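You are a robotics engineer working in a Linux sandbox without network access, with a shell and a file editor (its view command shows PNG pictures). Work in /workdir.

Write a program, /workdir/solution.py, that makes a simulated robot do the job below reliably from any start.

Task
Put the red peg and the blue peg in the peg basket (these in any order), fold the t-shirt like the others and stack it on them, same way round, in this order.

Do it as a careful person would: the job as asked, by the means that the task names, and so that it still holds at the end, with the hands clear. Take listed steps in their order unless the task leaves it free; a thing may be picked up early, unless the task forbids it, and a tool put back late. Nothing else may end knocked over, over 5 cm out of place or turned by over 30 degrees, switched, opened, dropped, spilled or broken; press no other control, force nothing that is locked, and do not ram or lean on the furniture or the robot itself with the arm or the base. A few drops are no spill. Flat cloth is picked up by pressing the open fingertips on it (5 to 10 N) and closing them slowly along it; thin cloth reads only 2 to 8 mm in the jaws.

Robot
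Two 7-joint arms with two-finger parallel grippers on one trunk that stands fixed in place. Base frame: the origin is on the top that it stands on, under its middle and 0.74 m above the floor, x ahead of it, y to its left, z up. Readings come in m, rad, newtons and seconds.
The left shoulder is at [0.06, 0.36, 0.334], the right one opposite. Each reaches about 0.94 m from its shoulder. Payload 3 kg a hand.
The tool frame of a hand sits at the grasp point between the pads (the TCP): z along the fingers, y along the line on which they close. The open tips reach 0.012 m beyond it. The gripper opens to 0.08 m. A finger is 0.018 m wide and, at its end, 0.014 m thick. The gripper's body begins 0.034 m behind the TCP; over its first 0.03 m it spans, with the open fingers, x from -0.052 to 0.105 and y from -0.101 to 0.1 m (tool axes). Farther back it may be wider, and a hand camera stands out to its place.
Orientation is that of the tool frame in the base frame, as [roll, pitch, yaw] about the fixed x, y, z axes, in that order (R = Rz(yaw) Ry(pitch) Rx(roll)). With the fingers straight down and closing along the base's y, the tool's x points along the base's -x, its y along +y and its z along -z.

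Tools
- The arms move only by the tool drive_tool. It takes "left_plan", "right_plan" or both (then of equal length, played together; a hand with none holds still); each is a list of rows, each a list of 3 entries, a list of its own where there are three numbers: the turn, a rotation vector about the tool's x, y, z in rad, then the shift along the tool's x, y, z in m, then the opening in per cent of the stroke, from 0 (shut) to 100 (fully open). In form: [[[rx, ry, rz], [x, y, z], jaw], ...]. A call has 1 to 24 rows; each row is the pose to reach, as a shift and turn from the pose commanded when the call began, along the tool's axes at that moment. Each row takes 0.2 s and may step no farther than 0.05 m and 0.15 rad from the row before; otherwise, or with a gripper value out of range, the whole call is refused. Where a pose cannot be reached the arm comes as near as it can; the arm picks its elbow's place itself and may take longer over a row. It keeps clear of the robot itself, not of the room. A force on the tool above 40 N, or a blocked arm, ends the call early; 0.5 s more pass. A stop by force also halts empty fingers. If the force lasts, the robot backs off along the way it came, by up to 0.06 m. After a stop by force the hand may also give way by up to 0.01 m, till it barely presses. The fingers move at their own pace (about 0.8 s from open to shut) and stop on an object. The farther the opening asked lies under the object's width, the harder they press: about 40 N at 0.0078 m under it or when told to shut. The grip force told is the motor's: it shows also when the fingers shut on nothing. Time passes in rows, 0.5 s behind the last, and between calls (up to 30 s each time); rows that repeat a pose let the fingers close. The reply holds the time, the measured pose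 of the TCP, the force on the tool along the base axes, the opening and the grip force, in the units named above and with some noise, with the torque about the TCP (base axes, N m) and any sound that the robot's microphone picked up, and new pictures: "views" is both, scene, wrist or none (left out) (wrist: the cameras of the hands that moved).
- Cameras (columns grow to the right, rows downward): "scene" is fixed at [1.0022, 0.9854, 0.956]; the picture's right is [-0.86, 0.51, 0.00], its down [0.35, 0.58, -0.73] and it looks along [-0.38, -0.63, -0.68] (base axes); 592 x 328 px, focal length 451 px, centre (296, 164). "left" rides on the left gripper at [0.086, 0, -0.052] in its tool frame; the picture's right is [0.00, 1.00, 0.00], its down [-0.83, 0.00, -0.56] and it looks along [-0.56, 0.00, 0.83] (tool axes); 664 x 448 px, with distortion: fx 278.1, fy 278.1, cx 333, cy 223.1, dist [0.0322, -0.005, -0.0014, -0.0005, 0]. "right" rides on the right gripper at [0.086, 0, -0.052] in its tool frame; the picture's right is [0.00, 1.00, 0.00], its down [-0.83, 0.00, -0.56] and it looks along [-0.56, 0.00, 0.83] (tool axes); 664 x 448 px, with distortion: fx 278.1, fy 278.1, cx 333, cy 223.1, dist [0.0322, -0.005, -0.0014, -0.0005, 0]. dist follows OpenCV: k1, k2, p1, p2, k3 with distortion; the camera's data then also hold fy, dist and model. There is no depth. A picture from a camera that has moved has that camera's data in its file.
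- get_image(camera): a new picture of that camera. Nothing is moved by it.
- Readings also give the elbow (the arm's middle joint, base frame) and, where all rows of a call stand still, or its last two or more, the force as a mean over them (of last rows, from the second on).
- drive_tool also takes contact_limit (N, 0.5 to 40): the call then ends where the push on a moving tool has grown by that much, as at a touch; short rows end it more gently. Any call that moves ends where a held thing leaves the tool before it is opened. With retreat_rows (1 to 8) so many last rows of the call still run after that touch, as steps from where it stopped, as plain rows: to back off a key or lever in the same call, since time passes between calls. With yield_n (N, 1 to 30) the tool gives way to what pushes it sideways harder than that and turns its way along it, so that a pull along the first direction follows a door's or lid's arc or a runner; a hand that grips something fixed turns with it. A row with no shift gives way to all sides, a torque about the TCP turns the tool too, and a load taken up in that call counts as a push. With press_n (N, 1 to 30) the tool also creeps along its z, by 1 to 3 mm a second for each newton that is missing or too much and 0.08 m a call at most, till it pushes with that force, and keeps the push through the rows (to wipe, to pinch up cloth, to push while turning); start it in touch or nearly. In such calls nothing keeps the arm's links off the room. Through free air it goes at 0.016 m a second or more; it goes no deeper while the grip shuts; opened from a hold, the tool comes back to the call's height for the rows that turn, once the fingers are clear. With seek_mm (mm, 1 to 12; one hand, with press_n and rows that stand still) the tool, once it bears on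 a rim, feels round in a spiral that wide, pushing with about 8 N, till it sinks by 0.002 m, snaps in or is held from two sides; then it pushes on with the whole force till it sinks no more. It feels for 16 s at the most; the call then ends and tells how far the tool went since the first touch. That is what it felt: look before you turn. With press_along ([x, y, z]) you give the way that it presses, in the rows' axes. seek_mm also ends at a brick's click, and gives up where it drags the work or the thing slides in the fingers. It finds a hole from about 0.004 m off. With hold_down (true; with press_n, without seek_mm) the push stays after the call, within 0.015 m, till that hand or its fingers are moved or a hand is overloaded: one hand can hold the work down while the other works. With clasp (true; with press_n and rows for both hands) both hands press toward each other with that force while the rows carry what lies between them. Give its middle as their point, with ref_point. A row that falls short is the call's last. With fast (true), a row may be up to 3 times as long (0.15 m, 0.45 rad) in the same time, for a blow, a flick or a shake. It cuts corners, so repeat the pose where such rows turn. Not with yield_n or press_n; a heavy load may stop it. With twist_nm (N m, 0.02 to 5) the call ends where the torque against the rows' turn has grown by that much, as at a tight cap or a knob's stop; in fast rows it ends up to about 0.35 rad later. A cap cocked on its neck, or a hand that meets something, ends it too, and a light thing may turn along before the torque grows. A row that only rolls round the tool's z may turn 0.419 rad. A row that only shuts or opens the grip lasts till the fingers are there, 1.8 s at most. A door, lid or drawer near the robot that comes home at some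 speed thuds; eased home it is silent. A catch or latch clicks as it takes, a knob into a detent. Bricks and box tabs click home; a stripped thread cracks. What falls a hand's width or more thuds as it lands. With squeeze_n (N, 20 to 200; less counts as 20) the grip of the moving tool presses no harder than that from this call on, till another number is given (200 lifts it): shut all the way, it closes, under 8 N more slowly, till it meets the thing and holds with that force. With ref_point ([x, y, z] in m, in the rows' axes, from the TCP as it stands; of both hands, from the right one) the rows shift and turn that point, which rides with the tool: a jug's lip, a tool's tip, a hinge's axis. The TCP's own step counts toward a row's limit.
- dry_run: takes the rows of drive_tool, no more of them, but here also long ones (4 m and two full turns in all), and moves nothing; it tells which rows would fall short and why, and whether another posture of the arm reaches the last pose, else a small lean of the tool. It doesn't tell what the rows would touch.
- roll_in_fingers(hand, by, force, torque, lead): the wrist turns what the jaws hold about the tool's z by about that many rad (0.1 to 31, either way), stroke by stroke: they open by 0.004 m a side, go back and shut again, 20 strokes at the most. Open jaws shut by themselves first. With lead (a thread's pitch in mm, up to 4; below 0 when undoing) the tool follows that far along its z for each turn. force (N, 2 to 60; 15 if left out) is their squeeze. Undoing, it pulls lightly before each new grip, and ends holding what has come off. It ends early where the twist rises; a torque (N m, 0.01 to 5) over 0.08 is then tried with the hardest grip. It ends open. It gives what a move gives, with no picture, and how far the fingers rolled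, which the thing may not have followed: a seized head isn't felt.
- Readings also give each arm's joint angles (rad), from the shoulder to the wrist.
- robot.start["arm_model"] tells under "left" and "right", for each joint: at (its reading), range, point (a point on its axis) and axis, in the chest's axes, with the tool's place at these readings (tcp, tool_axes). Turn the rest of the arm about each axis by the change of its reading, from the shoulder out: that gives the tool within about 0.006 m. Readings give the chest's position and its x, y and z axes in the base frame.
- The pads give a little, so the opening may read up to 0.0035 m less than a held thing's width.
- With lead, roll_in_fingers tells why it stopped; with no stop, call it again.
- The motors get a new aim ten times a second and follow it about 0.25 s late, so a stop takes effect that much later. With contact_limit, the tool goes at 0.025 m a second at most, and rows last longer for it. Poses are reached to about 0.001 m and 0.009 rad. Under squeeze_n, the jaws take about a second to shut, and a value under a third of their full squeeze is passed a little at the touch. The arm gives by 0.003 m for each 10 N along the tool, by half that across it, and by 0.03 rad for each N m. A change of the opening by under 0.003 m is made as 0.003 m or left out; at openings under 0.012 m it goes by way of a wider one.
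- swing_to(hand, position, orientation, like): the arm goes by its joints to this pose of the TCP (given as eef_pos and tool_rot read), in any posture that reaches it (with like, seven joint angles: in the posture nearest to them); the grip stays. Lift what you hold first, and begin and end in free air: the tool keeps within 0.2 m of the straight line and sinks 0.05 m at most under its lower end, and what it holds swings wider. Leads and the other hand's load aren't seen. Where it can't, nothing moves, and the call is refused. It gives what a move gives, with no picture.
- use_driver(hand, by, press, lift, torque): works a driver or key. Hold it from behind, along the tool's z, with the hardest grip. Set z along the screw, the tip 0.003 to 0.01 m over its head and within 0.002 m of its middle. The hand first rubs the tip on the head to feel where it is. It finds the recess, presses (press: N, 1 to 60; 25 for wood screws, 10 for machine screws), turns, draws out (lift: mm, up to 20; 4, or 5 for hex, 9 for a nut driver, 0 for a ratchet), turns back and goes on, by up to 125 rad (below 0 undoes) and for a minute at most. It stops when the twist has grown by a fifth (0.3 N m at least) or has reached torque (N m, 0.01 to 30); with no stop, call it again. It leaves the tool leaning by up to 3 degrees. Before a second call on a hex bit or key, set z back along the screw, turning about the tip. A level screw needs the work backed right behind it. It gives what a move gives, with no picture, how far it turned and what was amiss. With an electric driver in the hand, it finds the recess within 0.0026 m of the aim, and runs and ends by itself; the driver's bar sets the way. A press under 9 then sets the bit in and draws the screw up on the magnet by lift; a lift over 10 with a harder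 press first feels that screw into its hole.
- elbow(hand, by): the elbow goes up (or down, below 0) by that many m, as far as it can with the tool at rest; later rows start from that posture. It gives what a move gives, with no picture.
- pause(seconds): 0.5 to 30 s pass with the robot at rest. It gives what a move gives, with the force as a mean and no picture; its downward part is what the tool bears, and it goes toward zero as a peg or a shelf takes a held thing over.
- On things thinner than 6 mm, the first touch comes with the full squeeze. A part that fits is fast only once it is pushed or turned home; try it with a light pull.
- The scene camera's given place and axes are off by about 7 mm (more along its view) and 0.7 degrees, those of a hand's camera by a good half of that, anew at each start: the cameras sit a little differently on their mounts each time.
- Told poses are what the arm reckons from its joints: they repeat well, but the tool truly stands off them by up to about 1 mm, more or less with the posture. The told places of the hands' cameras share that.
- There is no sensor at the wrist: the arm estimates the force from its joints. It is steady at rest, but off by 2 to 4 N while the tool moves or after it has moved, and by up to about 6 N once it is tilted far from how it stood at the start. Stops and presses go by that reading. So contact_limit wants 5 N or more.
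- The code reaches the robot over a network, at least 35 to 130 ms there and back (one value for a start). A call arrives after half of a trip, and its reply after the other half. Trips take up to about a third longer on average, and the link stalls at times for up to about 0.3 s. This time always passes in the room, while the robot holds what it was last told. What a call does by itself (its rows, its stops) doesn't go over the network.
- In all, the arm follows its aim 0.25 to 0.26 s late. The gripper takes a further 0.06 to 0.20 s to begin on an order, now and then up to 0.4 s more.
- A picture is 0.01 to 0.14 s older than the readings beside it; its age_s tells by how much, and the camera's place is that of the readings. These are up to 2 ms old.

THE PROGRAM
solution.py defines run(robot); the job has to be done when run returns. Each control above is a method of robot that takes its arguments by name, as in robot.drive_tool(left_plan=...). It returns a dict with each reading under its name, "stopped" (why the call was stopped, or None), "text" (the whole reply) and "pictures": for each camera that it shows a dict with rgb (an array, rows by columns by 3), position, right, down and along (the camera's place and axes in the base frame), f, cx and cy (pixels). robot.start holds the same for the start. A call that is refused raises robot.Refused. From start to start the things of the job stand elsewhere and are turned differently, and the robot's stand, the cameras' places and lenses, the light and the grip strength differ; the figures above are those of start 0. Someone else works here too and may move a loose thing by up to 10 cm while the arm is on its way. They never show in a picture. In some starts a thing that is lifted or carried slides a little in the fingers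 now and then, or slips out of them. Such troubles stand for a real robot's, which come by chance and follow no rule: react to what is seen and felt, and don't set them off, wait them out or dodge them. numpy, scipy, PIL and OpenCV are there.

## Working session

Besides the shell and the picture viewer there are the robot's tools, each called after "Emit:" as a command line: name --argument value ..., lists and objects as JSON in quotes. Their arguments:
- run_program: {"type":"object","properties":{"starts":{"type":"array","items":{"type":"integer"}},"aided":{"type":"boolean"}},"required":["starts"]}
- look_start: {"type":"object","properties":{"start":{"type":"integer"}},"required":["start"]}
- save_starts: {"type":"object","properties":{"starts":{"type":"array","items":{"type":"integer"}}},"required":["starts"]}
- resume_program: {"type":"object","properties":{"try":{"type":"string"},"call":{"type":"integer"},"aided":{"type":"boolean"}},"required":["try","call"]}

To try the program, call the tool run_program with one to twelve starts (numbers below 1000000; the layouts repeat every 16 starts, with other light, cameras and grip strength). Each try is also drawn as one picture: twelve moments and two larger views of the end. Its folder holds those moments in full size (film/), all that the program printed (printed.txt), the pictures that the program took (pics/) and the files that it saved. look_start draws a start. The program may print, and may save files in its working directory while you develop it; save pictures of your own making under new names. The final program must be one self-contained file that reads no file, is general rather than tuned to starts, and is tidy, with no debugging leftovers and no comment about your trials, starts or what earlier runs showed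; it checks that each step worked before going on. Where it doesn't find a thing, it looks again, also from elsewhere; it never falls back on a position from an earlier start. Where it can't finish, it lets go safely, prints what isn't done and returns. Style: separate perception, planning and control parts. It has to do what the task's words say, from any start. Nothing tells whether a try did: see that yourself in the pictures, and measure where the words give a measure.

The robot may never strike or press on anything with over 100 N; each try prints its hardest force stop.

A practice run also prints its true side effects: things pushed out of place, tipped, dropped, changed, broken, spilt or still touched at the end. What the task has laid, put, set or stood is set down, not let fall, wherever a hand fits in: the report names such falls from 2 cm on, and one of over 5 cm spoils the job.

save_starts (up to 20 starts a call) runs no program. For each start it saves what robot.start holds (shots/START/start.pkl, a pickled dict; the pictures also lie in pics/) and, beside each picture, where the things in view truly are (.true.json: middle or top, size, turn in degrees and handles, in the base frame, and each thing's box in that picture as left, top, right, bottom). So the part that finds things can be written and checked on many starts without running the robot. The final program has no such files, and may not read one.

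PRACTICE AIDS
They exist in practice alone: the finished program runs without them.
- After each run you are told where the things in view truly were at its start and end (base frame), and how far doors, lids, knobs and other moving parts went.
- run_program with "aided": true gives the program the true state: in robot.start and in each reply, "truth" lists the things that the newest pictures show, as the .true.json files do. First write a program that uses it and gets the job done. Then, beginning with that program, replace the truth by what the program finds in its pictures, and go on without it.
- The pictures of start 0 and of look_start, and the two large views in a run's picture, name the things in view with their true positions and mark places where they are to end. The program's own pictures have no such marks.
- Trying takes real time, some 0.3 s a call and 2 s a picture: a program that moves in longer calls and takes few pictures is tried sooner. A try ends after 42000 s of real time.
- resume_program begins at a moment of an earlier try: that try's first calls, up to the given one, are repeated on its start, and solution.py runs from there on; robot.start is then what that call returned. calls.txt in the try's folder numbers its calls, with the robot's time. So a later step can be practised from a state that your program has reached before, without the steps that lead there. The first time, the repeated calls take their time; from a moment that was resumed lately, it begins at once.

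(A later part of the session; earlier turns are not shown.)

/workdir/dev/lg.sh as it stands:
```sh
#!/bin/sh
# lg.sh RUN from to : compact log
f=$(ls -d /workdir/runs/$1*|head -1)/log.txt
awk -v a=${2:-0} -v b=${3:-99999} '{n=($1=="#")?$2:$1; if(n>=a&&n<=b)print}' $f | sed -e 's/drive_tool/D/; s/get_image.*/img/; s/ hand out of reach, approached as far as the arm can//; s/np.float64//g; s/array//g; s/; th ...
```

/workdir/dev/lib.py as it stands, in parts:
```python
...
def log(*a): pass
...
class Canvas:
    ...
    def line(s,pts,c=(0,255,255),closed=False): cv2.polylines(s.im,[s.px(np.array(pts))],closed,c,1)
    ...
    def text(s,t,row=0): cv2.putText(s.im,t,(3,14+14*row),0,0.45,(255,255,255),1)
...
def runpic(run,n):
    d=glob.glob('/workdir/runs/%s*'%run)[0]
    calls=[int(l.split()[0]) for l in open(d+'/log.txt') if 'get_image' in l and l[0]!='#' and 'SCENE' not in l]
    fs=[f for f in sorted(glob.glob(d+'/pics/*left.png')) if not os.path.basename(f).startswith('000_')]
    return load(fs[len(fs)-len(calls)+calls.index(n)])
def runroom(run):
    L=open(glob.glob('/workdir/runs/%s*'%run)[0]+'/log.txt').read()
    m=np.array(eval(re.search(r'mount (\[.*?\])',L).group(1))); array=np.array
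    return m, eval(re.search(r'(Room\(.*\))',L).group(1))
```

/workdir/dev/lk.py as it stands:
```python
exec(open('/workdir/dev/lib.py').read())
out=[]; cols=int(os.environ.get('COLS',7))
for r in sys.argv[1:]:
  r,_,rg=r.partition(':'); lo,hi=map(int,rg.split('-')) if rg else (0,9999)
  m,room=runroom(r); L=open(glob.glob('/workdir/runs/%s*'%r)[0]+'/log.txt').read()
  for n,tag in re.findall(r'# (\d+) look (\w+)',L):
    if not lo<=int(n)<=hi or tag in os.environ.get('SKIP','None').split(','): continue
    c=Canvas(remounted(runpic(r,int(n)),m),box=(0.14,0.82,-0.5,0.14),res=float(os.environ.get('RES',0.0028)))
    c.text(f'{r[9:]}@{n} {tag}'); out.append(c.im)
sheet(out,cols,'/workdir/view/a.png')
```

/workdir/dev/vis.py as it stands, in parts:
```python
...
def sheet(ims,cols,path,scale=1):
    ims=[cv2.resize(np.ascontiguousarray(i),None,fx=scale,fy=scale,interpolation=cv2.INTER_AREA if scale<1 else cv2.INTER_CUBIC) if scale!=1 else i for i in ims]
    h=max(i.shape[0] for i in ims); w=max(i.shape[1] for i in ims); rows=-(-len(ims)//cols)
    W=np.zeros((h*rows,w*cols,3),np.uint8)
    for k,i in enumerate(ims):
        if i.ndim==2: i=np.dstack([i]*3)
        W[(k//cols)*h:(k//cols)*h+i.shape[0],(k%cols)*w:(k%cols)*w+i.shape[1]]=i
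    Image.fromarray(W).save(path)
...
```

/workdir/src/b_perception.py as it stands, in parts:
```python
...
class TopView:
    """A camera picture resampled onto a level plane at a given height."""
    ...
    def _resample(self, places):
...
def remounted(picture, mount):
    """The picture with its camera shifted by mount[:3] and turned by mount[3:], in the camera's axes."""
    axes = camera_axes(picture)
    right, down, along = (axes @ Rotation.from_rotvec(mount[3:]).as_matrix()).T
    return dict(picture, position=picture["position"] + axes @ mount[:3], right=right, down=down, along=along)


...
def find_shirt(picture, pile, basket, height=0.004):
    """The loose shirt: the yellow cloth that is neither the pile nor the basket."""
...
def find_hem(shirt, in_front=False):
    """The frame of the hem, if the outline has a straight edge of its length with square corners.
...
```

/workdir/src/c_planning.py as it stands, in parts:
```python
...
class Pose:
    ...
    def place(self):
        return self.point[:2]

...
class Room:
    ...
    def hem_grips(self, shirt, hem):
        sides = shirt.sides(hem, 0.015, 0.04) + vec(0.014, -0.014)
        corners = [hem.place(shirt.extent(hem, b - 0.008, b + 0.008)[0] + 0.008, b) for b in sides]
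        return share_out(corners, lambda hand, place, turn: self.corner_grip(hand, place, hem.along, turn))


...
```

```bash
cd /workdir; COLS=8 RES=0.0034 python3 dev/lk.py 059_start91; grep -n "misfit\|STOP\|setback" runs/059_start91/log.txt | cut -c1-200
```

```text
22:20 drive_tool t=32.5 l:[0.772,-0.31,0.023] y-1.39 o40.0 F[0,-1,1] q[0.1,1.0,-0.0,1.4,-0.0,0.9,-0.5] r:[0.03,-0.66,0.3] y-0.78 o80.0 F[0,1,-2] q[-0.1,-0.3,-0.1,2.5,-0.0,1.0,-0.2] STOP stopped in row
35:33 drive_tool t=50.3 l:[0.832,-0.296,0.024] y-1.23 o39.8 F[0,0,2] q[-0.0,1.1,-0.0,1.2,-0.0,1.0,-0.4] r:[0.03,-0.66,0.3] y-0.78 o80.0 F[1,-1,-2] q[-0.1,-0.3,-0.1,2.5,-0.0,1.0,-0.2] STOP stopped in r
48:# 44 misfit None area 0.027 length 0.236 None
56:# 50 misfit 0.411 area 0.039 length 0.259 None
69:# 61 misfit 0.195 area 0.061 length 0.481 None
83:# 73 misfit 0.257 area 0.062 length 0.483 None
97:# 85 misfit 0.202 area 0.074 length 0.456 [ 0.4918789 -0.1634055]
111:# 97 misfit 0.251 area 0.049 length 0.429 None
123:# 107 misfit 0.242 area 0.05 length 0.44 None
136:# 118 misfit 0.211 area 0.053 length 0.471 [0.63812299 0.01175401]
151:# 131 misfit 0.239 area 0.091 length 0.495 None
165:# 143 misfit 0.109 area 0.131 length 0.502 None
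181:# 156 misfit 0.171 area 0.093 length 0.524 None
196:# 169 misfit 0.054 area 0.126 length 0.54 None
212:# 182 misfit 0.048 area 0.162 length 0.533 [ 0.44169093 -0.16640613]
221:# 188 setback the left hand holds nothing
229:# 194 misfit 0.051 area 0.16 length 0.526 [ 0.43886198 -0.16936979]
235:198 drive_tool t=419.2 l:[0.28,-0.219,0.025] y-3.11 o40.1 F[1,-2,6] q[0.5,0.4,0.3,2.6,0.2,0.2,-1.7] r:[0.3,-0.426,0.018] y1.61 o27.8 F[-1,-1,0] q[0.5,0.6,0.0,2.3,-0.0,0.3,-1.8] STOP stopped in row
245:# 206 misfit 0.251 area 0.046 length 0.385 None
257:# 216 misfit 0.181 area 0.054 length 0.437 None
272:# 229 misfit 0.249 area 0.053 length 0.444 None
286:# 241 misfit 0.116 area 0.077 length 0.431 None
301:# 254 misfit 0.238 area 0.058 length 0.432 None
316:# 267 misfit 0.256 area 0.049 length 0.417 None
329:# 278 misfit 0.283 area 0.053 length 0.502 None
343:# 290 misfit 0.204 area 0.093 length 0.515 None
357:# 302 misfit 0.181 area 0.128 length 0.496 [ 0.51213137 -0.20749866]
371:# 314 misfit 0.254 area 0.089 length 0.534 None
377:320 drive_tool t=723.8 l:[0.693,-0.109,0.027] y-0.51 o4.6 F[-2,-2,2] q[0.1,0.5,-0.3,2.5,-0.4,-0.2,0.5] r:[0.331,-0.272,0.015] y1.10 o4.3 F[2,-1,0] q[0.7,0.6,0.1,2.2,-0.0,0.5,-1.0] STOP stopped in 
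382:# 324 setback the shirt could not be spread out
```

View /workdir/view/a.png

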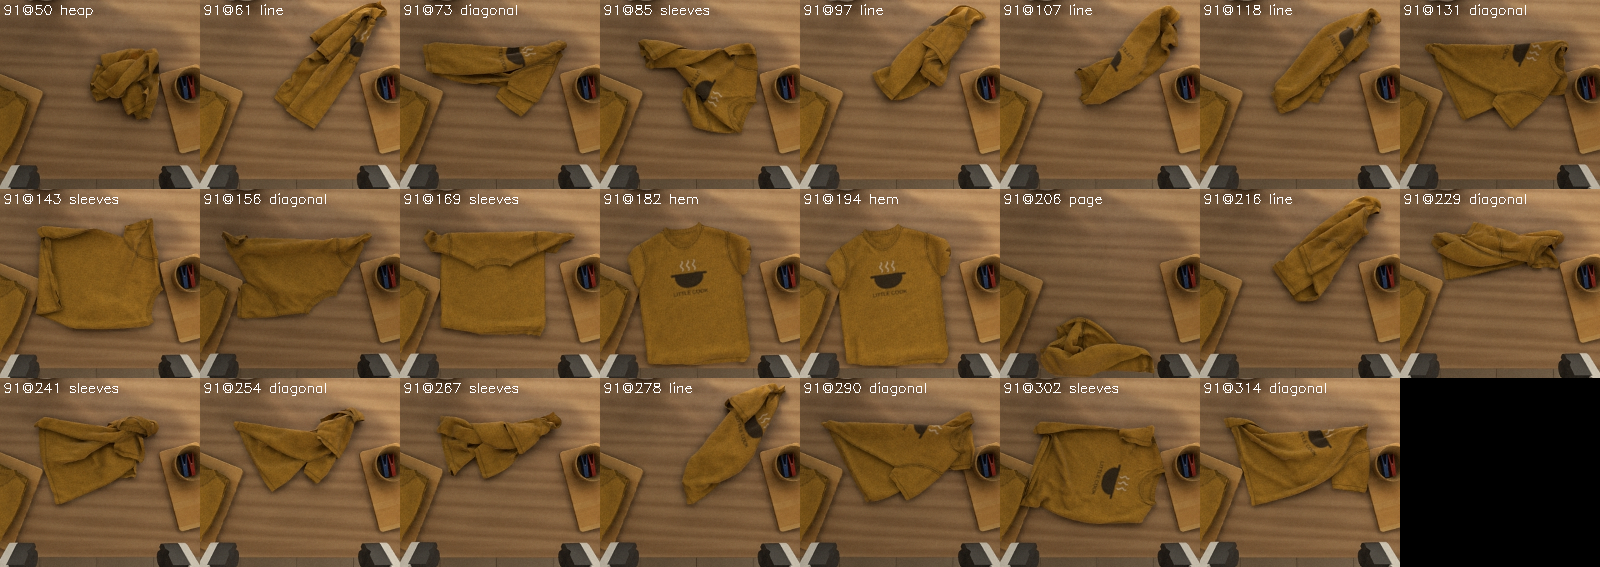

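```bash
cd /workdir; sh dev/lg.sh 059_start91 182 207 420; sh dev/lg.sh 059_start91 315 324 520
```

```text
182 img
# 182 look hem 4 1 0
# 182 misfit 0.048 area 0.162 length 0.533 [ 0.44169093 -0.16640613]
# 182 placed True Frame(origin=([ 0.47015166, -0.45353923]), angle=(1.610391566343667)) uneven 0.009 up True
# 182 side -1 right corner [ 0.032 -0.169] ((1.61), ([-0.,  0.]))
183 D t=391.6 l:[0.283,-0.214,0.042] y-3.10 o40.0 F[1,-1,-1] q[0.8,0.3,0.0,2.6,0.6,0.3,-2.0] r:[0.305,-0.429,0.042] y1.61 o28.0 F[1,0,0] q[0.5,0.5,0.0,2.3,-0.0,0.4,-1.8]
184 D t=392.8 l:[0.282,-0.216,0.026] y-3.10 o40.0 F[-1,-1,2] q[0.8,0.4,0.1,2.6,0.6,0.2,-2.0] r:[0.304,-0.428,0.025] y1.61 o28.0 F[3,0,1] q[0.5,0.5,0.0,2.2,-0.0,0.4,-1.8]
185 D t=393.5 l:[0.282,-0.217,0.025] y-3.10 o40.4 F[-3,1,23] q[0.8,0.4,0.1,2.6,0.6,0.2,-2.1] r:[0.304,-0.429,0.02] y1.61 o28.0 F[2,0,0] q[0.5,0.6,0.0,2.2,-0.0,0.3,-1.8]
186 D t=394.3 l:[0.282,-0.217,0.025] y-3.10 o40.2 F[-2,0,17] q[0.8,0.4,0.0,2.6,0.6,0.2,-2.1] r:[0.304,-0.429,0.017] y1.62 o28.0 F[3,0,4] q[0.5,0.6,0.0,2.2,-0.0,0.3,-1.8]
187 D t=395.0 l:[0.282,-0.217,0.025] y-3.10 o40.2 F[-2,-1,16] q[0.8,0.4,0.0,2.6,0.6,0.2,-2.1] r:[0.305,-0.428,0.016] y1.61 o27.8 F[0,-2,12] q[0.5,0.6,0.0,2.2,-0.0,0.3,-1.8]
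188 D t=396.2 l:[0.283,-0.217,0.023] y-3.10 o0.0 F[-1,6,21] q[0.8,0.4,0.1,2.6,0.6,0.2,-2.1] r:[0.306,-0.428,0.016] y1.61 o2.5 F[3,2,9] q[0.5,0.6,0.0,2.2,-0.0,0.3,-1.8]
# 188 setback the left hand holds nothing
189 D t=398.8 l:[0.283,-0.217,0.024] y-3.10 o0.0 F[1,0,3] q[0.8,0.4,0.1,2.6,0.6,0.2,-2.1] r:[0.306,-0.428,0.018] y1.61 o40.4 F[0,0,-1] q[0.5,0.6,0.0,2.2,-0.0,0.3,-1.8]
190 D t=401.2 l:[0.283,-0.217,0.025] y-3.11 o39.8 F[1,-1,2] q[0.8,0.4,0.1,2.6,0.6,0.2,-2.1] r:[0.306,-0.428,0.018] y1.61 o40.4 F[0,1,-1] q[0.5,0.6,0.0,2.2,-0.0,0.3,-1.8]
191 D t=405.4 l:[0.279,-0.295,0.135] y-3.10 o40.0 F[-1,-1,0] q[0.9,0.2,-0.1,2.4,0.3,0.6,-1.8] r:[0.089,-0.612,0.261] y-0.28 o80.0 F[0,2,-3] q[0.2,-0.2,-0.2,2.5,-0.1,0.9,-0.5]
192 D t=409.4 l:[0.458,-0.308,0.454] y-1.57 o80.0 F[-1,0,-3] q[0.8,0.4,-0.4,1.2,-0.1,2.1,-0.4] r:[0.031,-0.661,0.295] y-0.78 o80.0 F[-1,2,-3] q[0.1,-0.3,-0.3,2.5,-0.1,1.0,-0.1]
193 swing_to t=411.1 l:[0.46,-0.312,0.458] y-1.57 o80.0 F[0,-1,-1] q[0.4,0.4,0.2,1.1,-0.2,2.2,-0.2] r:[0.031,-0.661,0.295] y-0.78 o80.0 F[-1,2,-2] q[0.1,-0.3,-0.3,2.5,-0.1,1.0,-0.1]
194 img
# 194 look hem 4 1 1
# 194 misfit 0.051 area 0.16 length 0.526 [ 0.43886198 -0.16936979]
# 194 placed True Frame(origin=([ 0.46517319, -0.45648846]), angle=(1.6057803760514222)) uneven 0.009 up True
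# 194 side -1 right corner [ 0.037 -0.168] ((1.61), ([-0.,  0.]))
195 D t=416.4 l:[0.277,-0.219,0.044] y-3.10 o40.0 F[1,-1,-1] q[0.5,0.3,0.3,2.6,0.2,0.2,-1.8] r:[0.3,-0.427,0.042] y1.61 o27.8 F[0,-1,-1] q[0.5,0.5,0.0,2.3,-0.0,0.4,-1.8]
196 D t=417.6 l:[0.279,-0.218,0.026] y-3.10 o39.8 F[1,-1,3] q[0.5,0.4,0.3,2.6,0.2,0.2,-1.8] r:[0.299,-0.425,0.024] y1.61 o27.8 F[0,0,0] q[0.5,0.5,0.0,2.3,-0.0,0.3,-1.8]
197 D t=418.4 l:[0.279,-0.219,0.025] y-3.11 o40.2 F[-3,-2,22] q[0.5,0.4,0.3,2.6,0.2,0.2,-1.7] r:[0.3,-0.426,0.019] y1.61 o27.8 F[0,0,2] q[0.5,0.5,0.0,2.3,-0.0,0.3,-1.8]
198 D t=419.2 l:[0.28,-0.219,0.025] y-3.11 o40.1 F[1,-2,6] q[0.5,0.4,0.3,2.6,0.2,0.2,-1.7] r:[0.3,-0.426,0.018] y1.61 o27.8 F[-1,-1,0] q[0.5,0.6,0.0,2.3,-0.0,0.3,-1.8] STOP stopped in row 1 (left hand): the force on the tool passed its limit at 51 N (the readings are from after the stop)
199 D t=420.0 l:[0.28,-0.219,0.025] y-3.11 o40.0 F[-1,-1,2] q[0.5,0.4,0.3,2.6,0.2,0.2,-1.7] r:[0.301,-0.426,0.016] y1.60 o27.6 F[-1,-3,9] q[0.5,0.6,0.0,2.3,-0.0,0.3,-1.8]
200 D t=425.6 l:[0.279,-0.219,0.025] y-3.11 o0.8 F[-1,-1,0] q[0.5,0.4,0.3,2.6,0.2,0.2,-1.7] r:[0.302,-0.425,0.016] y1.60 o2.3 F[1,1,8] q[0.5,0.6,0.0,2.3,-0.0,0.3,-1.8]
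201 D t=429.5 l:[0.305,-0.22,0.427] y-3.11 o0.8 F[0,-1,-1] q[0.7,-0.4,0.1,2.2,0.0,1.3,-1.6] r:[0.327,-0.426,0.422] y1.60 o2.3 F[0,0,0] q[0.5,-0.0,0.0,1.9,0.0,1.3,-1.8]
202 D t=433.1 l:[0.61,-0.218,0.036] y-3.10 o0.8 F[0,0,-1] q[0.3,0.5,-0.1,2.3,0.2,0.4,-2.3] r:[0.629,-0.426,0.035] y1.61 o2.3 F[0,2,3] q[0.6,1.2,0.0,1.1,-0.1,0.1,-1.7]
203 D t=435.2 l:[0.61,-0.217,0.036] y-3.10 o29.8 F[-1,-1,-1] q[0.3,0.5,-0.1,2.3,0.2,0.4,-2.3] r:[0.629,-0.427,0.035] y1.61 o30.4 F[0,1,-2] q[0.6,1.2,0.0,1.1,-0.1,0.1,-1.7]
204 D t=439.4 l:[0.61,-0.218,0.14] y-3.10 o29.8 F[-1,-2,-1] q[0.4,0.3,-0.2,2.3,0.1,0.6,-2.2] r:[0.174,-0.602,0.244] y-0.19 o79.7 F[3,2,-2] q[0.3,-0.1,-0.2,2.5,0.1,0.6,-0.6]
205 D t=443.8 l:[0.46,-0.313,0.459] y-1.58 o80.0 F[1,0,-2] q[0.7,0.4,-0.3,1.1,-0.1,2.2,-0.4] r:[0.024,-0.661,0.281] y-0.78 o79.7 F[-1,1,-2] q[0.1,-0.3,-0.3,2.5,-0.1,0.9,-0.1]
206 img
# 206 look page 4 0 0
# 206 misfit 0.251 area 0.046 length 0.385 None
207 D t=448.7 l:[0.295,-0.419,0.042] y-3.62 o55.0 F[0,0,-1] q[0.7,0.7,0.1,1.9,-0.1,0.6,-2.0] r:[0.024,-0.661,0.281] y-0.78 o79.7 F[-1,1,-2] q[0.1,-0.3,-0.3,2.5,-0.1,0.9,-0.1]
315 D t=715.4 l:[0.695,-0.11,0.043] y-0.51 o55.0 F[0,0,1] q[0.1,0.5,-0.3,2.5,-0.4,-0.2,0.5] r:[0.329,-0.273,0.041] y1.10 o55.4 F[1,-1,0] q[0.7,0.5,0.1,2.2,-0.0,0.5,-1.0]
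316 D t=717.5 l:[0.694,-0.108,0.026] y-0.51 o55.0 F[1,-1,0] q[0.1,0.6,-0.3,2.5,-0.4,-0.2,0.5] r:[0.329,-0.273,0.025] y1.11 o55.4 F[2,0,-2] q[0.7,0.6,0.1,2.2,-0.0,0.5,-1.1]
317 D t=718.5 l:[0.692,-0.109,0.023] y-0.51 o55.0 F[-1,-2,5] q[0.1,0.6,-0.3,2.5,-0.3,-0.2,0.5] r:[0.331,-0.272,0.021] y1.10 o55.4 F[0,-1,-2] q[0.7,0.6,0.1,2.2,-0.0,0.5,-1.1]
318 D t=719.9 l:[0.693,-0.109,0.022] y-0.51 o55.2 F[-6,-4,14] q[0.1,0.6,-0.3,2.5,-0.4,-0.3,0.5] r:[0.33,-0.272,0.016] y1.11 o54.7 F[1,-1,-2] q[0.7,0.6,0.1,2.2,-0.0,0.4,-1.1]
319 D t=720.6 l:[0.693,-0.109,0.022] y-0.51 o55.2 F[-6,-4,14] q[0.1,0.6,-0.3,2.5,-0.4,-0.3,0.5] r:[0.331,-0.272,0.016] y1.11 o54.4 F[-1,-2,5] q[0.7,0.6,0.1,2.2,-0.0,0.4,-1.1]
320 D t=723.8 l:[0.693,-0.109,0.027] y-0.51 o4.6 F[-2,-2,2] q[0.1,0.5,-0.3,2.5,-0.4,-0.2,0.5] r:[0.331,-0.272,0.015] y1.10 o4.3 F[2,-1,0] q[0.7,0.6,0.1,2.2,-0.0,0.5,-1.0] STOP stopped in row 1 (left hand): the force on the tool passed its limit at 49 N (the readings are from after the stop)
321 D t=724.6 l:[0.693,-0.109,0.026] y-0.51 o4.6 F[-4,-2,6] q[0.1,0.5,-0.3,2.5,-0.4,-0.2,0.5] r:[0.331,-0.272,0.015] y1.10 o4.3 F[2,-1,0] q[0.7,0.6,0.1,2.2,-0.0,0.5,-1.0]
322 D t=728.9 l:[0.67,-0.334,0.428] y-0.93 o4.4 F[-2,-3,-1] q[-0.2,0.4,0.4,1.4,-0.2,1.4,0.1] r:[0.27,-0.335,0.429] y0.68 o4.2 F[1,2,-2] q[0.6,-0.2,0.1,2.1,0.0,1.3,-0.8]
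323 D t=733.2 l:[0.67,-0.03,0.028] y-0.93 o4.4 F[0,-3,-1] q[-0.5,0.4,0.2,2.5,-0.4,0.2,-0.1] r:[0.27,-0.03,0.029] y0.68 o4.2 F[3,-2,-1] q[1.1,0.6,0.2,2.2,-0.2,0.4,-0.0]
324 D t=734.6 l:[0.67,-0.03,0.028] y-0.93 o50.2 F[1,-2,-1] q[-0.5,0.4,0.2,2.5,-0.4,0.2,-0.1] r:[0.27,-0.03,0.029] y0.68 o49.7 F[2,-2,-1] q[1.1,0.6,0.2,2.2,-0.2,0.4,-0.0]
# 324 setback the shirt could not be spread out
```

```bash
cd /workdir; COLS=9 RES=0.0036 python3 dev/lk.py 059_start93 059_start99 059_start95; for r in 93 99 95; do grep "misfit" runs/059_start$r/log.txt | awk '{printf "%s:%s/%s/%s ", $2,$4,$6,$8}'; echo; done
```

```text
43:None/0.025/0.233 49:0.238/0.04/0.333 60:0.288/0.045/0.452 71:0.303/0.052/0.496 83:0.173/0.089/0.488 96:0.175/0.091/0.453 107:0.241/0.057/0.471 119:0.199/0.087/0.499 132:0.082/0.113/0.475 146:0.128/0.076/0.491 158:0.172/0.13/0.508 170:0.206/0.107/0.51 183:0.051/0.119/0.529 196:0.043/0.16/0.53 208:0.143/0.09/0.409 221:0.082/0.158/0.539 234:0.076/0.16/0.542 246:0.04/0.117/0.502 259:0.042/0.167/0.548 
43:None/0.026/0.233 49:0.413/0.036/0.255 60:0.299/0.052/0.473 73:0.214/0.059/0.47 85:0.117/0.098/0.451 96:0.162/0.068/0.484 108:0.169/0.099/0.489 120:0.195/0.072/0.482 132:0.237/0.09/0.487 144:0.203/0.117/0.505 157:0.166/0.122/0.522 169:0.152/0.097/0.527 181:0.071/0.117/0.525 194:0.051/0.155/0.519 207:0.05/0.156/0.517 220:0.05/0.122/0.513 233:0.054/0.163/0.543 
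46:None/0.026/0.232 52:None/0.036/0.249 63:0.242/0.052/0.431 74:0.314/0.051/0.494 86:0.158/0.085/0.509 98:0.085/0.104/0.492 111:0.072/0.142/0.529 124:0.055/0.156/0.531 137:0.118/0.094/0.408 150:0.078/0.156/0.544 163:0.056/0.157/0.537 175:0.044/0.117/0.5 188:0.044/0.164/0.543 
```

View /workdir/view/a.png

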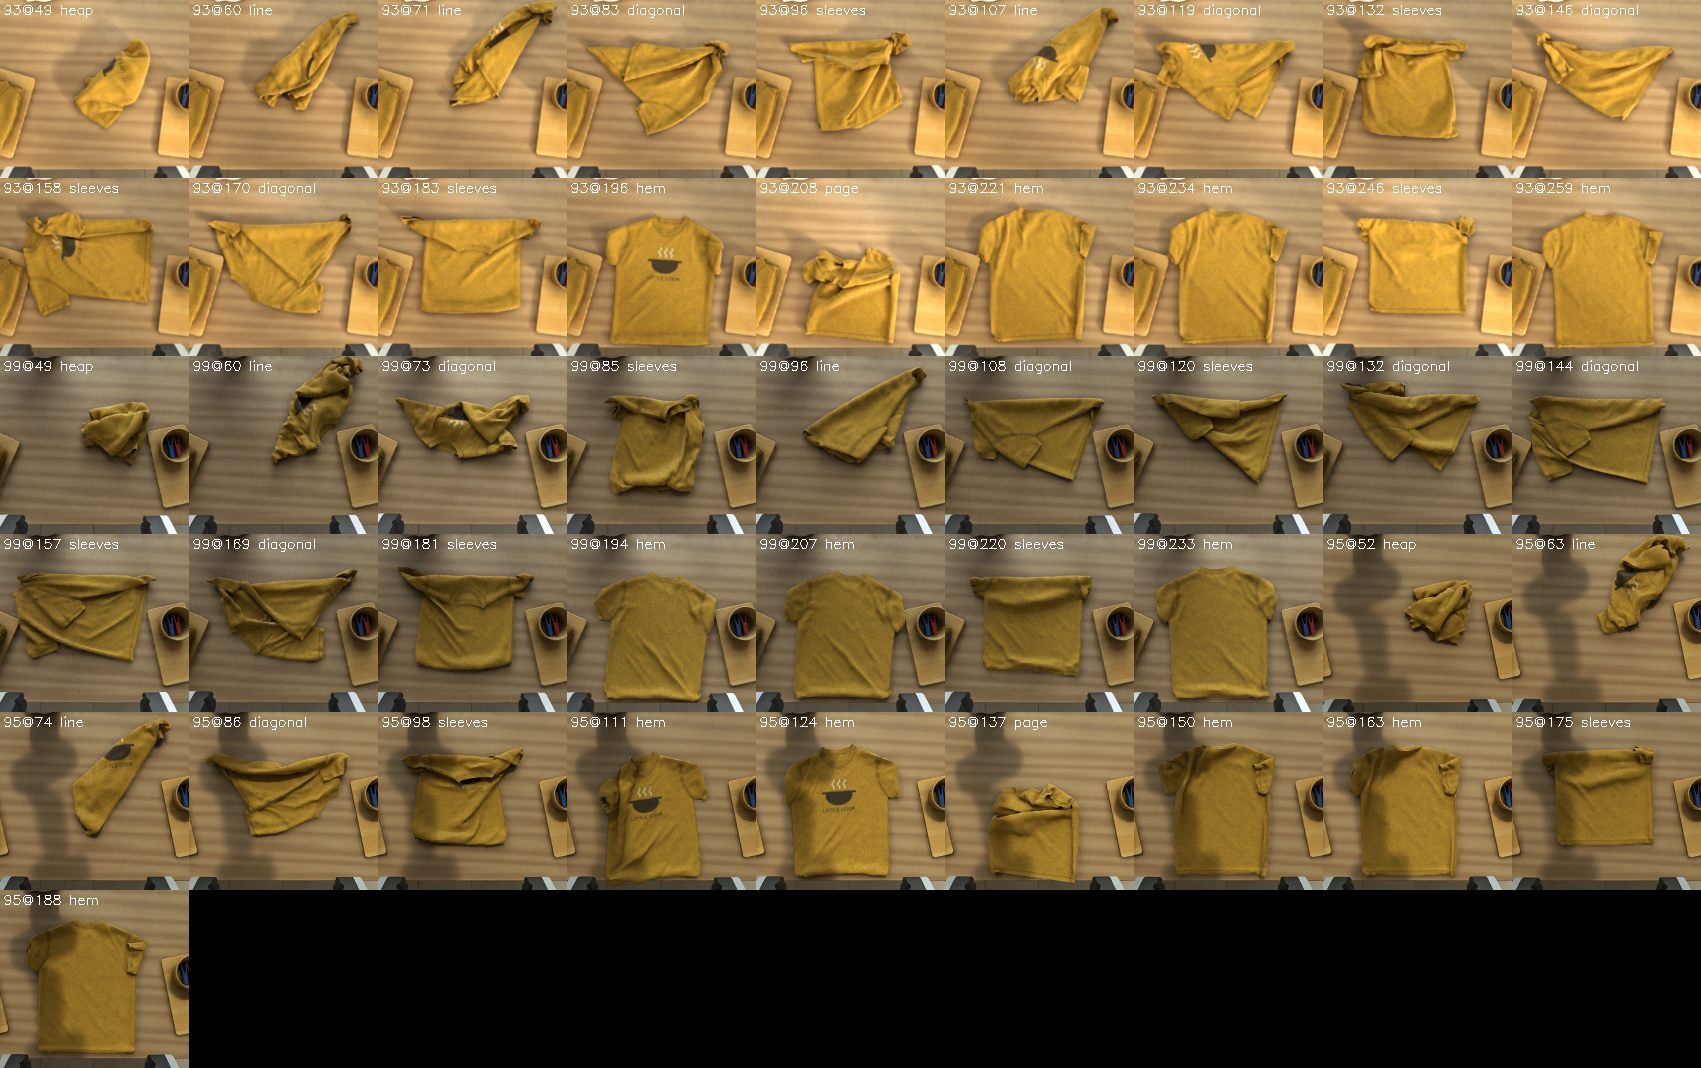

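```bash
cd /workdir; cat dev/lib.py | head -70; cat > /tmp/h1.py <<'E'
exec(open('/workdir/dev/lib.py').read())
for r,n in (('059_start93',132),('059_start99',85),('059_start91',143),('059_start93',158)):
    m,room=runroom(r)
    s=find_shirt(remounted(runpic(r,n),m),room.pile,room.basket)
    h=find_hem(s)
    print(r,n,h, h and room.hem_grips(s,h))
E
python3 /tmp/h1.py
```

```text
import sys,glob,os,time; sys.path.insert(0,'/workdir/dev')
import vis; from vis import load,sheet,topuv,json
from PIL import Image
def log(*a): pass
exec(''.join(open(f).read() for f in sorted(glob.glob('/workdir/src/[abc]_*.py'))))
def lefts(run): return [x for x in sorted(glob.glob(f'/workdir/runs/{run}/pics/*left.png')) if not os.path.basename(x).startswith('000_')]
def truth(s):
    T={}
    for f in glob.glob(f'/workdir/shots/{s%16}/pics/*.true.json'):
        for t in json.load(open(f))['things']:
            if 'centre' in t and (t['name'] not in T or t['centre'][2]>T[t['name']]['centre'][2]): T[t['name']]=dict(t,uv=(BASE_TO_TABLE@t['centre'])[:2])
    return T
class Canvas:
    def __init__(s,pic,box=(0.1,0.86,-0.52,0.18),res=0.002,z=0.004):
        s.box,s.res=box,res; s.im=topuv(pic,*box,res=res,z=z,grid=False)
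    def px(s,p): p=np.asarray(p); return np.stack([(p[...,0]-s.box[0])/s.res,(s.box[3]-p[...,1])/s.res],-1).round().astype(np.int32)
    def line(s,pts,c=(0,255,255),closed=False): cv2.polylines(s.im,[s.px(np.array(pts))],closed,c,1)
    def dot(s,p,c=(255,0,0)): cv2.circle(s.im,tuple(int(x) for x in s.px(p)),3,c,-1)
    def text(s,t,row=0): cv2.putText(s.im,t,(3,14+14*row),0,0.45,(255,255,255),1)
import re
def runpic(run,n):
    d=glob.glob('/workdir/runs/%s*'%run)[0]
    calls=[int(l.split()[0]) for l in open(d+'/log.txt') if 'get_image' in l and l[0]!='#' and 'SCENE' not in l]
    fs=[f for f in sorted(glob.glob(d+'/pics/*left.png')) if not os.path.basename(f).startswith('000_')]
    return load(fs[len(fs)-len(calls)+calls.index(n)])
def runroom(run):
    L=open(glob.glob('/workdir/runs/%s*'%run)[0]+'/log.txt').read()
    m=np.array(eval(re.search(r'mount (\[.*?\])',L).group(1))); array=np.array
    return m, eval(re.search(r'(Room\(.*\))',L).group(1))
059_start93 132 Frame(origin=array([ 0.27867937, -0.16446726]), angle=np.float64(-0.010215836459031014)) None
059_start99 85 Frame(origin=array([ 0.31076732, -0.17213367]), angle=np.float64(-0.10700908810649912)) None
059_start91 143 Frame(origin=array([ 0.26831593, -0.15660472]), angle=np.float64(-0.0349177616749099)) None
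059_start93 158 None None
```

```bash
cd /workdir; cat dev/sf.py; for r in 93 99 95; do grep -n " side \| edges\| slid" runs/059_start$r/log.txt | cut -c1-150 | sed 's/np.float64//g;s/array//g'; done; for r in runs/05[3-8]_start90; do echo $r;  grep " side \| edges" $r/log.txt | cut -c1-150 | sed 's/np.float64//g;s/array//g'; done
```

```text
exec(open('/workdir/dev/lib.py').read())
out=[]
for r in sys.argv[1:]:
  m,room=runroom(r); L=open(glob.glob('/workdir/runs/%s*'%r)[0]+'/log.txt').read()
  ns=sorted({int(n) for n in re.findall(r'# (\d+) (?:edges|bundle)',L)}-{0}); flats={int(n) for n in re.findall(r'# (\d+) flat',L)}
  for n in ns:
    if n in flats and not os.environ.get('FLAT'): continue
    try: p=runpic(r,n)
    except Exception as e: print(r,n,'nopic'); continue
    c=Canvas(remounted(p,m),box=(0.14,0.72,-0.50,0.06),res=float(os.environ.get('RES',0.0018)),z=0.004)
    c.text(f'{r[:3]+r[9:]}@{n}'); out.append(c.im)
print(len(out)); sheet(out,int(os.environ.get('COLS',5)),'/workdir/view/a.png')
230:# 196 side -1 right corner [ 0.028 -0.177] ((1.54), ([0., 0.]))
310:# 259 edges [0.175, 0.176, 0.212]
311:# 259 side -1 left cuff [ 0.322 -0.209] ((-3.0), ([-0.26,  0.08]))
312:# 259 side -1 right corner [ 0.027 -0.173] ((1.59), ([-0.,  0.]))
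324:# 270 edges [0.083, 0.088, 0.081]
333:# 278 slid Frame(origin=([ 0.39096621, -0.46733928]), angle=(1.5778937875699595))
334:# 278 edges [0.173, 0.173, 0.201]
335:# 278 side 1 left cuff [0.322 0.193] ((-1.56), ([-0.  ,  0.05]))
336:# 278 side 1 right corner [0.028 0.173] ((1.58), ([ 0.  , -0.05]))
349:# 290 edges [0.087, 0.093, 0.103]
277:# 233 edges [0.168, 0.175, 0.218]
278:# 233 side -1 left cuff [ 0.323 -0.218] ((-1.81), ([0.05, 0.19]))
279:# 233 side -1 right corner [ 0.026 -0.168] ((1.59), ([-0.,  0.]))
291:# 244 edges [0.082, 0.092, 0.089]
300:# 252 slid Frame(origin=([ 0.38247863, -0.45013631]), angle=(1.5645347374899075))
301:# 252 edges [0.172, 0.172, 0.215]
302:# 252 side 1 left cuff [0.342 0.226] ((-1.58), ([0.12, 0.05]))
303:# 252 side 1 right corner [0.025 0.175] ((1.56), ([0., 0.]))
316:# 263 edges [0.175, 0.178, 0.217]
317:# 263 side 1 left cuff [0.324 0.223] ((-1.58), ([0.12, 0.05]))
318:# 263 side 1 right corner [0.023 0.175] ((1.56), ([0., 0.]))
331:# 275 edges [0.083, 0.09, 0.094]
146:# 124 side -1 right corner [ 0.03  -0.167] ((1.58), ([-0.,  0.]))
227:# 188 edges [0.171, 0.171, 0.213]
228:# 188 side -1 left cuff [ 0.323 -0.21 ] ((-1.58), ([0.  , 0.25]))
229:# 188 side -1 right corner [ 0.032 -0.171] ((1.56), ([0., 0.]))
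241:# 199 edges [0.075, 0.085, 0.093]
250:# 207 slid Frame(origin=([ 0.39750818, -0.44682724]), angle=(1.58882359706294))
251:# 207 edges [0.172, 0.172, 0.201]
252:# 207 side 1 left cuff [0.323 0.193] ((-1.55), ([-0.  ,  0.05]))
253:# 207 side 1 right corner [0.023 0.173] ((1.59), ([0.06, 0.  ]))
265:# 218 edges [0.087, 0.096, 0.105]
runs/053_start90
# 0 edges [0.176, 0.174, 0.206]
# 0 side -1 left cuff [ 0.322 -0.204] ((-1.56), ([-0.  ,  0.25]))
# 0 side -1 right corner [ 0.023 -0.174] ((1.58), ([-0.,  0.]))
# 11 edges [0.09, 0.094, 0.087]
# 19 edges [0.173, 0.173, 0.224]
# 19 side 1 left cuff [0.322 0.225] ((-1.56), ([0., 0.]))
# 19 side 1 right corner [0.02  0.175] ((1.58), ([ 0.  , -0.05]))
# 30 edges [0.089, 0.093, 0.092]
runs/054_start90
# 0 edges [0.176, 0.174, 0.206]
# 0 side -1 left cuff [ 0.323 -0.203] ((-1.56), ([-0.  ,  0.25]))
# 0 side -1 right corner [ 0.022 -0.174] ((1.58), ([-0.,  0.]))
# 11 edges [0.091, 0.1, 0.097]
# 19 edges [0.174, 0.173, 0.22]
# 19 side 1 left cuff [0.322 0.222] ((-1.58), ([ 0., -0.]))
# 19 side 1 right corner [0.022 0.176] ((1.57), ([-0.  , -0.05]))
# 30 edges [0.092, 0.099, 0.1]
runs/055_start90
# 0 edges [0.176, 0.174, 0.206]
# 0 side -1 left cuff [ 0.323 -0.203] ((-1.56), ([-0.  ,  0.25]))
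# 0 side -1 right corner [ 0.022 -0.174] ((1.58), ([-0.,  0.]))
# 11 edges [0.079, 0.091, 0.093]
# 19 edges [0.172, 0.173, 0.221]
# 19 side 1 left cuff [0.321 0.223] ((-1.55), ([0., 0.]))
# 19 side 1 right corner [0.02  0.174] ((1.59), ([0.06, 0.  ]))
# 30 edges [0.082, 0.097, 0.101]
runs/056_start90
runs/057_start90
runs/058_start90
# 0 edges [0.176, 0.174, 0.206]
# 0 side -1 left cuff [ 0.323 -0.203] ((-1.56), ([-0.  ,  0.25]))
# 0 side -1 right corner [ 0.022 -0.174] ((1.58), ([-0.,  0.]))
# 11 edges [0.082, 0.09, 0.091]
# 19 edges [0.173, 0.173, 0.222]
# 19 side 1 left cuff [0.321 0.224] ((-1.56), ([0., 0.]))
# 19 side 1 right corner [0.021 0.173] ((1.58), ([ 0. , -0.1]))
# 30 edges [0.081, 0.095, 0.1]
```

```bash
cd /workdir; cat > /tmp/h2.py <<'E'
exec(open('/workdir/dev/lib.py').read())
out=[]
for r,ns in (('059_start93',(278,290)),('059_start99',(263,275)),('059_start95',(207,218)),('058_start90',(19,30))):
    m,room=runroom(r)
    L=open(glob.glob('/workdir/runs/%s*'%r)[0]+'/log.txt').read(); array=np.array
    hem=eval(re.search(r'slid (Frame\(.*\))',L).group(1))
    for n in ns:
        c=Canvas(remounted(runpic(r,n),m),box=(0.25,0.65,-0.25,0.05),res=0.001)
        for b in (-0.095,0.095,0): c.line([hem.place(0,b),hem.place(0.5,b)])
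        c.text(f'{r}@{n}'); out.append(c.im)
sheet(out,4,'/workdir/view/a.png')
E
python3 /tmp/h2.py
```

```text
(no output)
```

View /workdir/view/a.png

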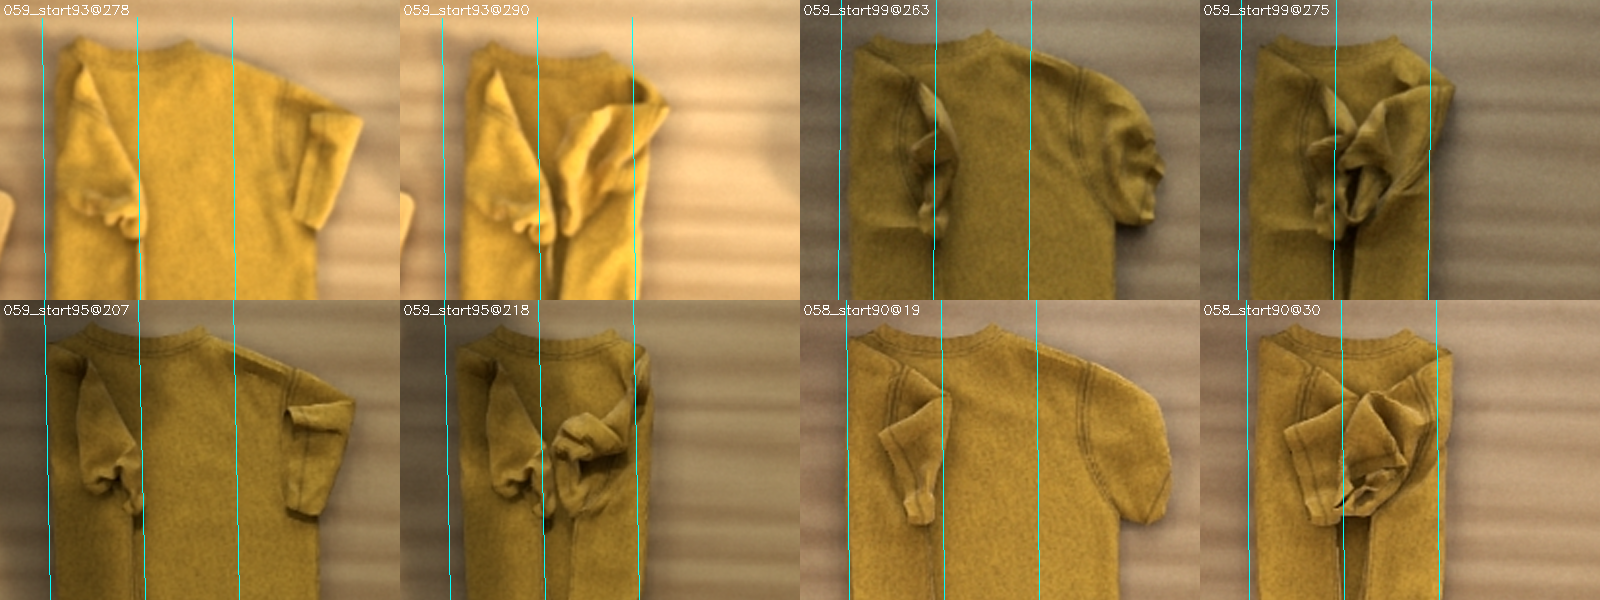

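```bash
cd /workdir; python3 - <<'E'
import re,glob
for f in sorted(glob.glob('runs/0[3-5]*/log.txt')):
    seq={'l':[], 'r':[]}
    for l in open(f):
        if l[0]=='#' or 'drive_tool' not in l: continue
        n=int(l.split()[0])
        for h in 'lr':
            m=re.search(h+r':\[([-\d.,]+)\] y\S+ o([\d.]+)',l)
            if m: seq[h].append((n,float(m.group(2)),float(m.group(1).split(',')[2])))
    for h in 'lr':
        s=seq[h]; i=0
        while i<len(s):
            if 0.45<s[i][1]<1.7:
                j=i
                while j<len(s) and s[j][1]<1.7: j+=1
                print(f[5:17],h,s[i][0],'prev',s[i-1][1],[(o,z) for _,o,z in s[i:j]][:5]); i=j
            else: i+=1
E
grep -n "^200 " runs/059_start91/calls.txt | cut -c1-400; sed -n 200,202p runs/059_start91/calls.txt | cut -c1-300
```

```text
033_start58/ l 17 prev 27.6 [(1.6, 0.015), (1.6, 0.023)]
059_start91/ l 200 prev 40.0 [(0.8, 0.025), (0.8, 0.427), (0.8, 0.036)]
200:200 425.6 s drive_tool
200 425.6 s drive_tool
201 429.5 s drive_tool
202 433.1 s drive_tool
```

```bash
cd /workdir; python3 - <<'E'
import re,glob
for f in sorted(glob.glob('runs/0[3-5]*/log.txt')):
    L=open(f).read(); out=[]
    for m in re.finditer(r'# (\d+) look (\w+)',L):
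        n=m.group(1)
        u=re.search(r'# %s placed (\w+) .* uneven (\S+) up (\w+)'%n,L)
        out.append(m.group(2)[:2]+(('(%s%s%s)'%(u.group(2),'' if u.group(1)=='True' else '*','U' if u.group(3)=='True' else '')) if u and m.group(2)=='hem' else ''))
    if len(out)>1: print(f[5:17],' '.join(out))
E
```

```text
032_start62/ No he li di sl he(0.002)
032_start63/ No he li di sl di sl he(0.001)
032_start67/ No he li di sl he(0.003)
032_start74/ No he li di sl he(0.098*) No he li di sl he(-0.003)
045_start77/ No he li di he(0.035) he(0.031) sl he(0.033) he(0.011) No he li li li di sl di sl di sl he(0.019U) pa he(0.033) he(0.023) sl he(0.032) he(0.029) sl he(0.031) li di sl he(0.014)
045_start78/ No he li di sl he(0.027) he(0.035) sl he(0.019) he(0.018) pa he(0.029) he(0.025) sl he(0.038U) pa he(0.013) he(0.029) sl he(0.021) he(0.014) he li li di sl he(0.015) he(0.026) sl he(0.016)
045_start80/ No he li di he(0.039) he(0.023) sl he(0.013) No he li li li di sl di sl he(0.001U) pa he(0.032*) he(0.067*U) he(0.011)
045_start83/ No he li di sl di sl he(0.023) he(0.016) sl he(0.022) he(0.016) No he li li di sl he(0.016U) pa he(0.021) he(0.02) sl he(0.018) he(0.025) sl he(0.011)
047_start82/ No he li li li di sl di sl he(0.082*) he(0.016U) pa
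047_start85/ No he li di sl di sl li di sl di
047_start87/ No he li li di sl he(0.015U) pa he(0.093*) he di
047_start90/ No he li di he(-0.0) he(-0.003) he(-0.0) he(-0.0)
059_start91/ No he li di sl li li li di sl di sl he(0.009U) he(0.009U) pa li di sl di sl li di sl di
059_start93/ No he li li di sl li di sl di sl di sl he(0.009U) pa he(0.018) he(0.017) sl he(0.006)
059_start95/ No he li li di sl he(0.052*U) he(0.006U) pa he(0.018) he(0.016) sl he(0.008)
059_start99/ No he li di sl li di sl di di sl di sl he(0.017) he(0.018) sl he(0.006)
```

```bash
cd /workdir; python3 - <<'E'
from PIL import Image
ims=[Image.open(f'runs/059_start{s}/film.png') for s in (93,99,95)]
print(ims[0].size)
E
cat > /tmp/h3.py <<'E'
exec(open('/workdir/dev/lib.py').read())
out=[]
for r,n in (('059_start93',335),('059_start99',328),('059_start95',263)):
    m,room=runroom(r); p=room.pile
    v=TopView(remounted(runpic(r,n),m),0.063,(0,0.01,0,0.01))
    a,b=np.meshgrid(np.arange(0.16,-0.16,-0.0006),np.arange(-0.15,0.15,0.0006),indexing='ij')
    im=v._resample(p.place(a,b))[0].astype(np.uint8).copy()
    px=lambda a,b:(int((b+0.15)/0.0006),int((0.16-a)/0.0006))
    cv2.rectangle(im,px(0.114,-0.095),px(-0.114,0.095),(0,255,255),1)
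    out.append(im)
sheet(out,3,'/workdir/view/a.png')
E
python3 /tmp/h3.py
```

```text
(1280, 1000)
```

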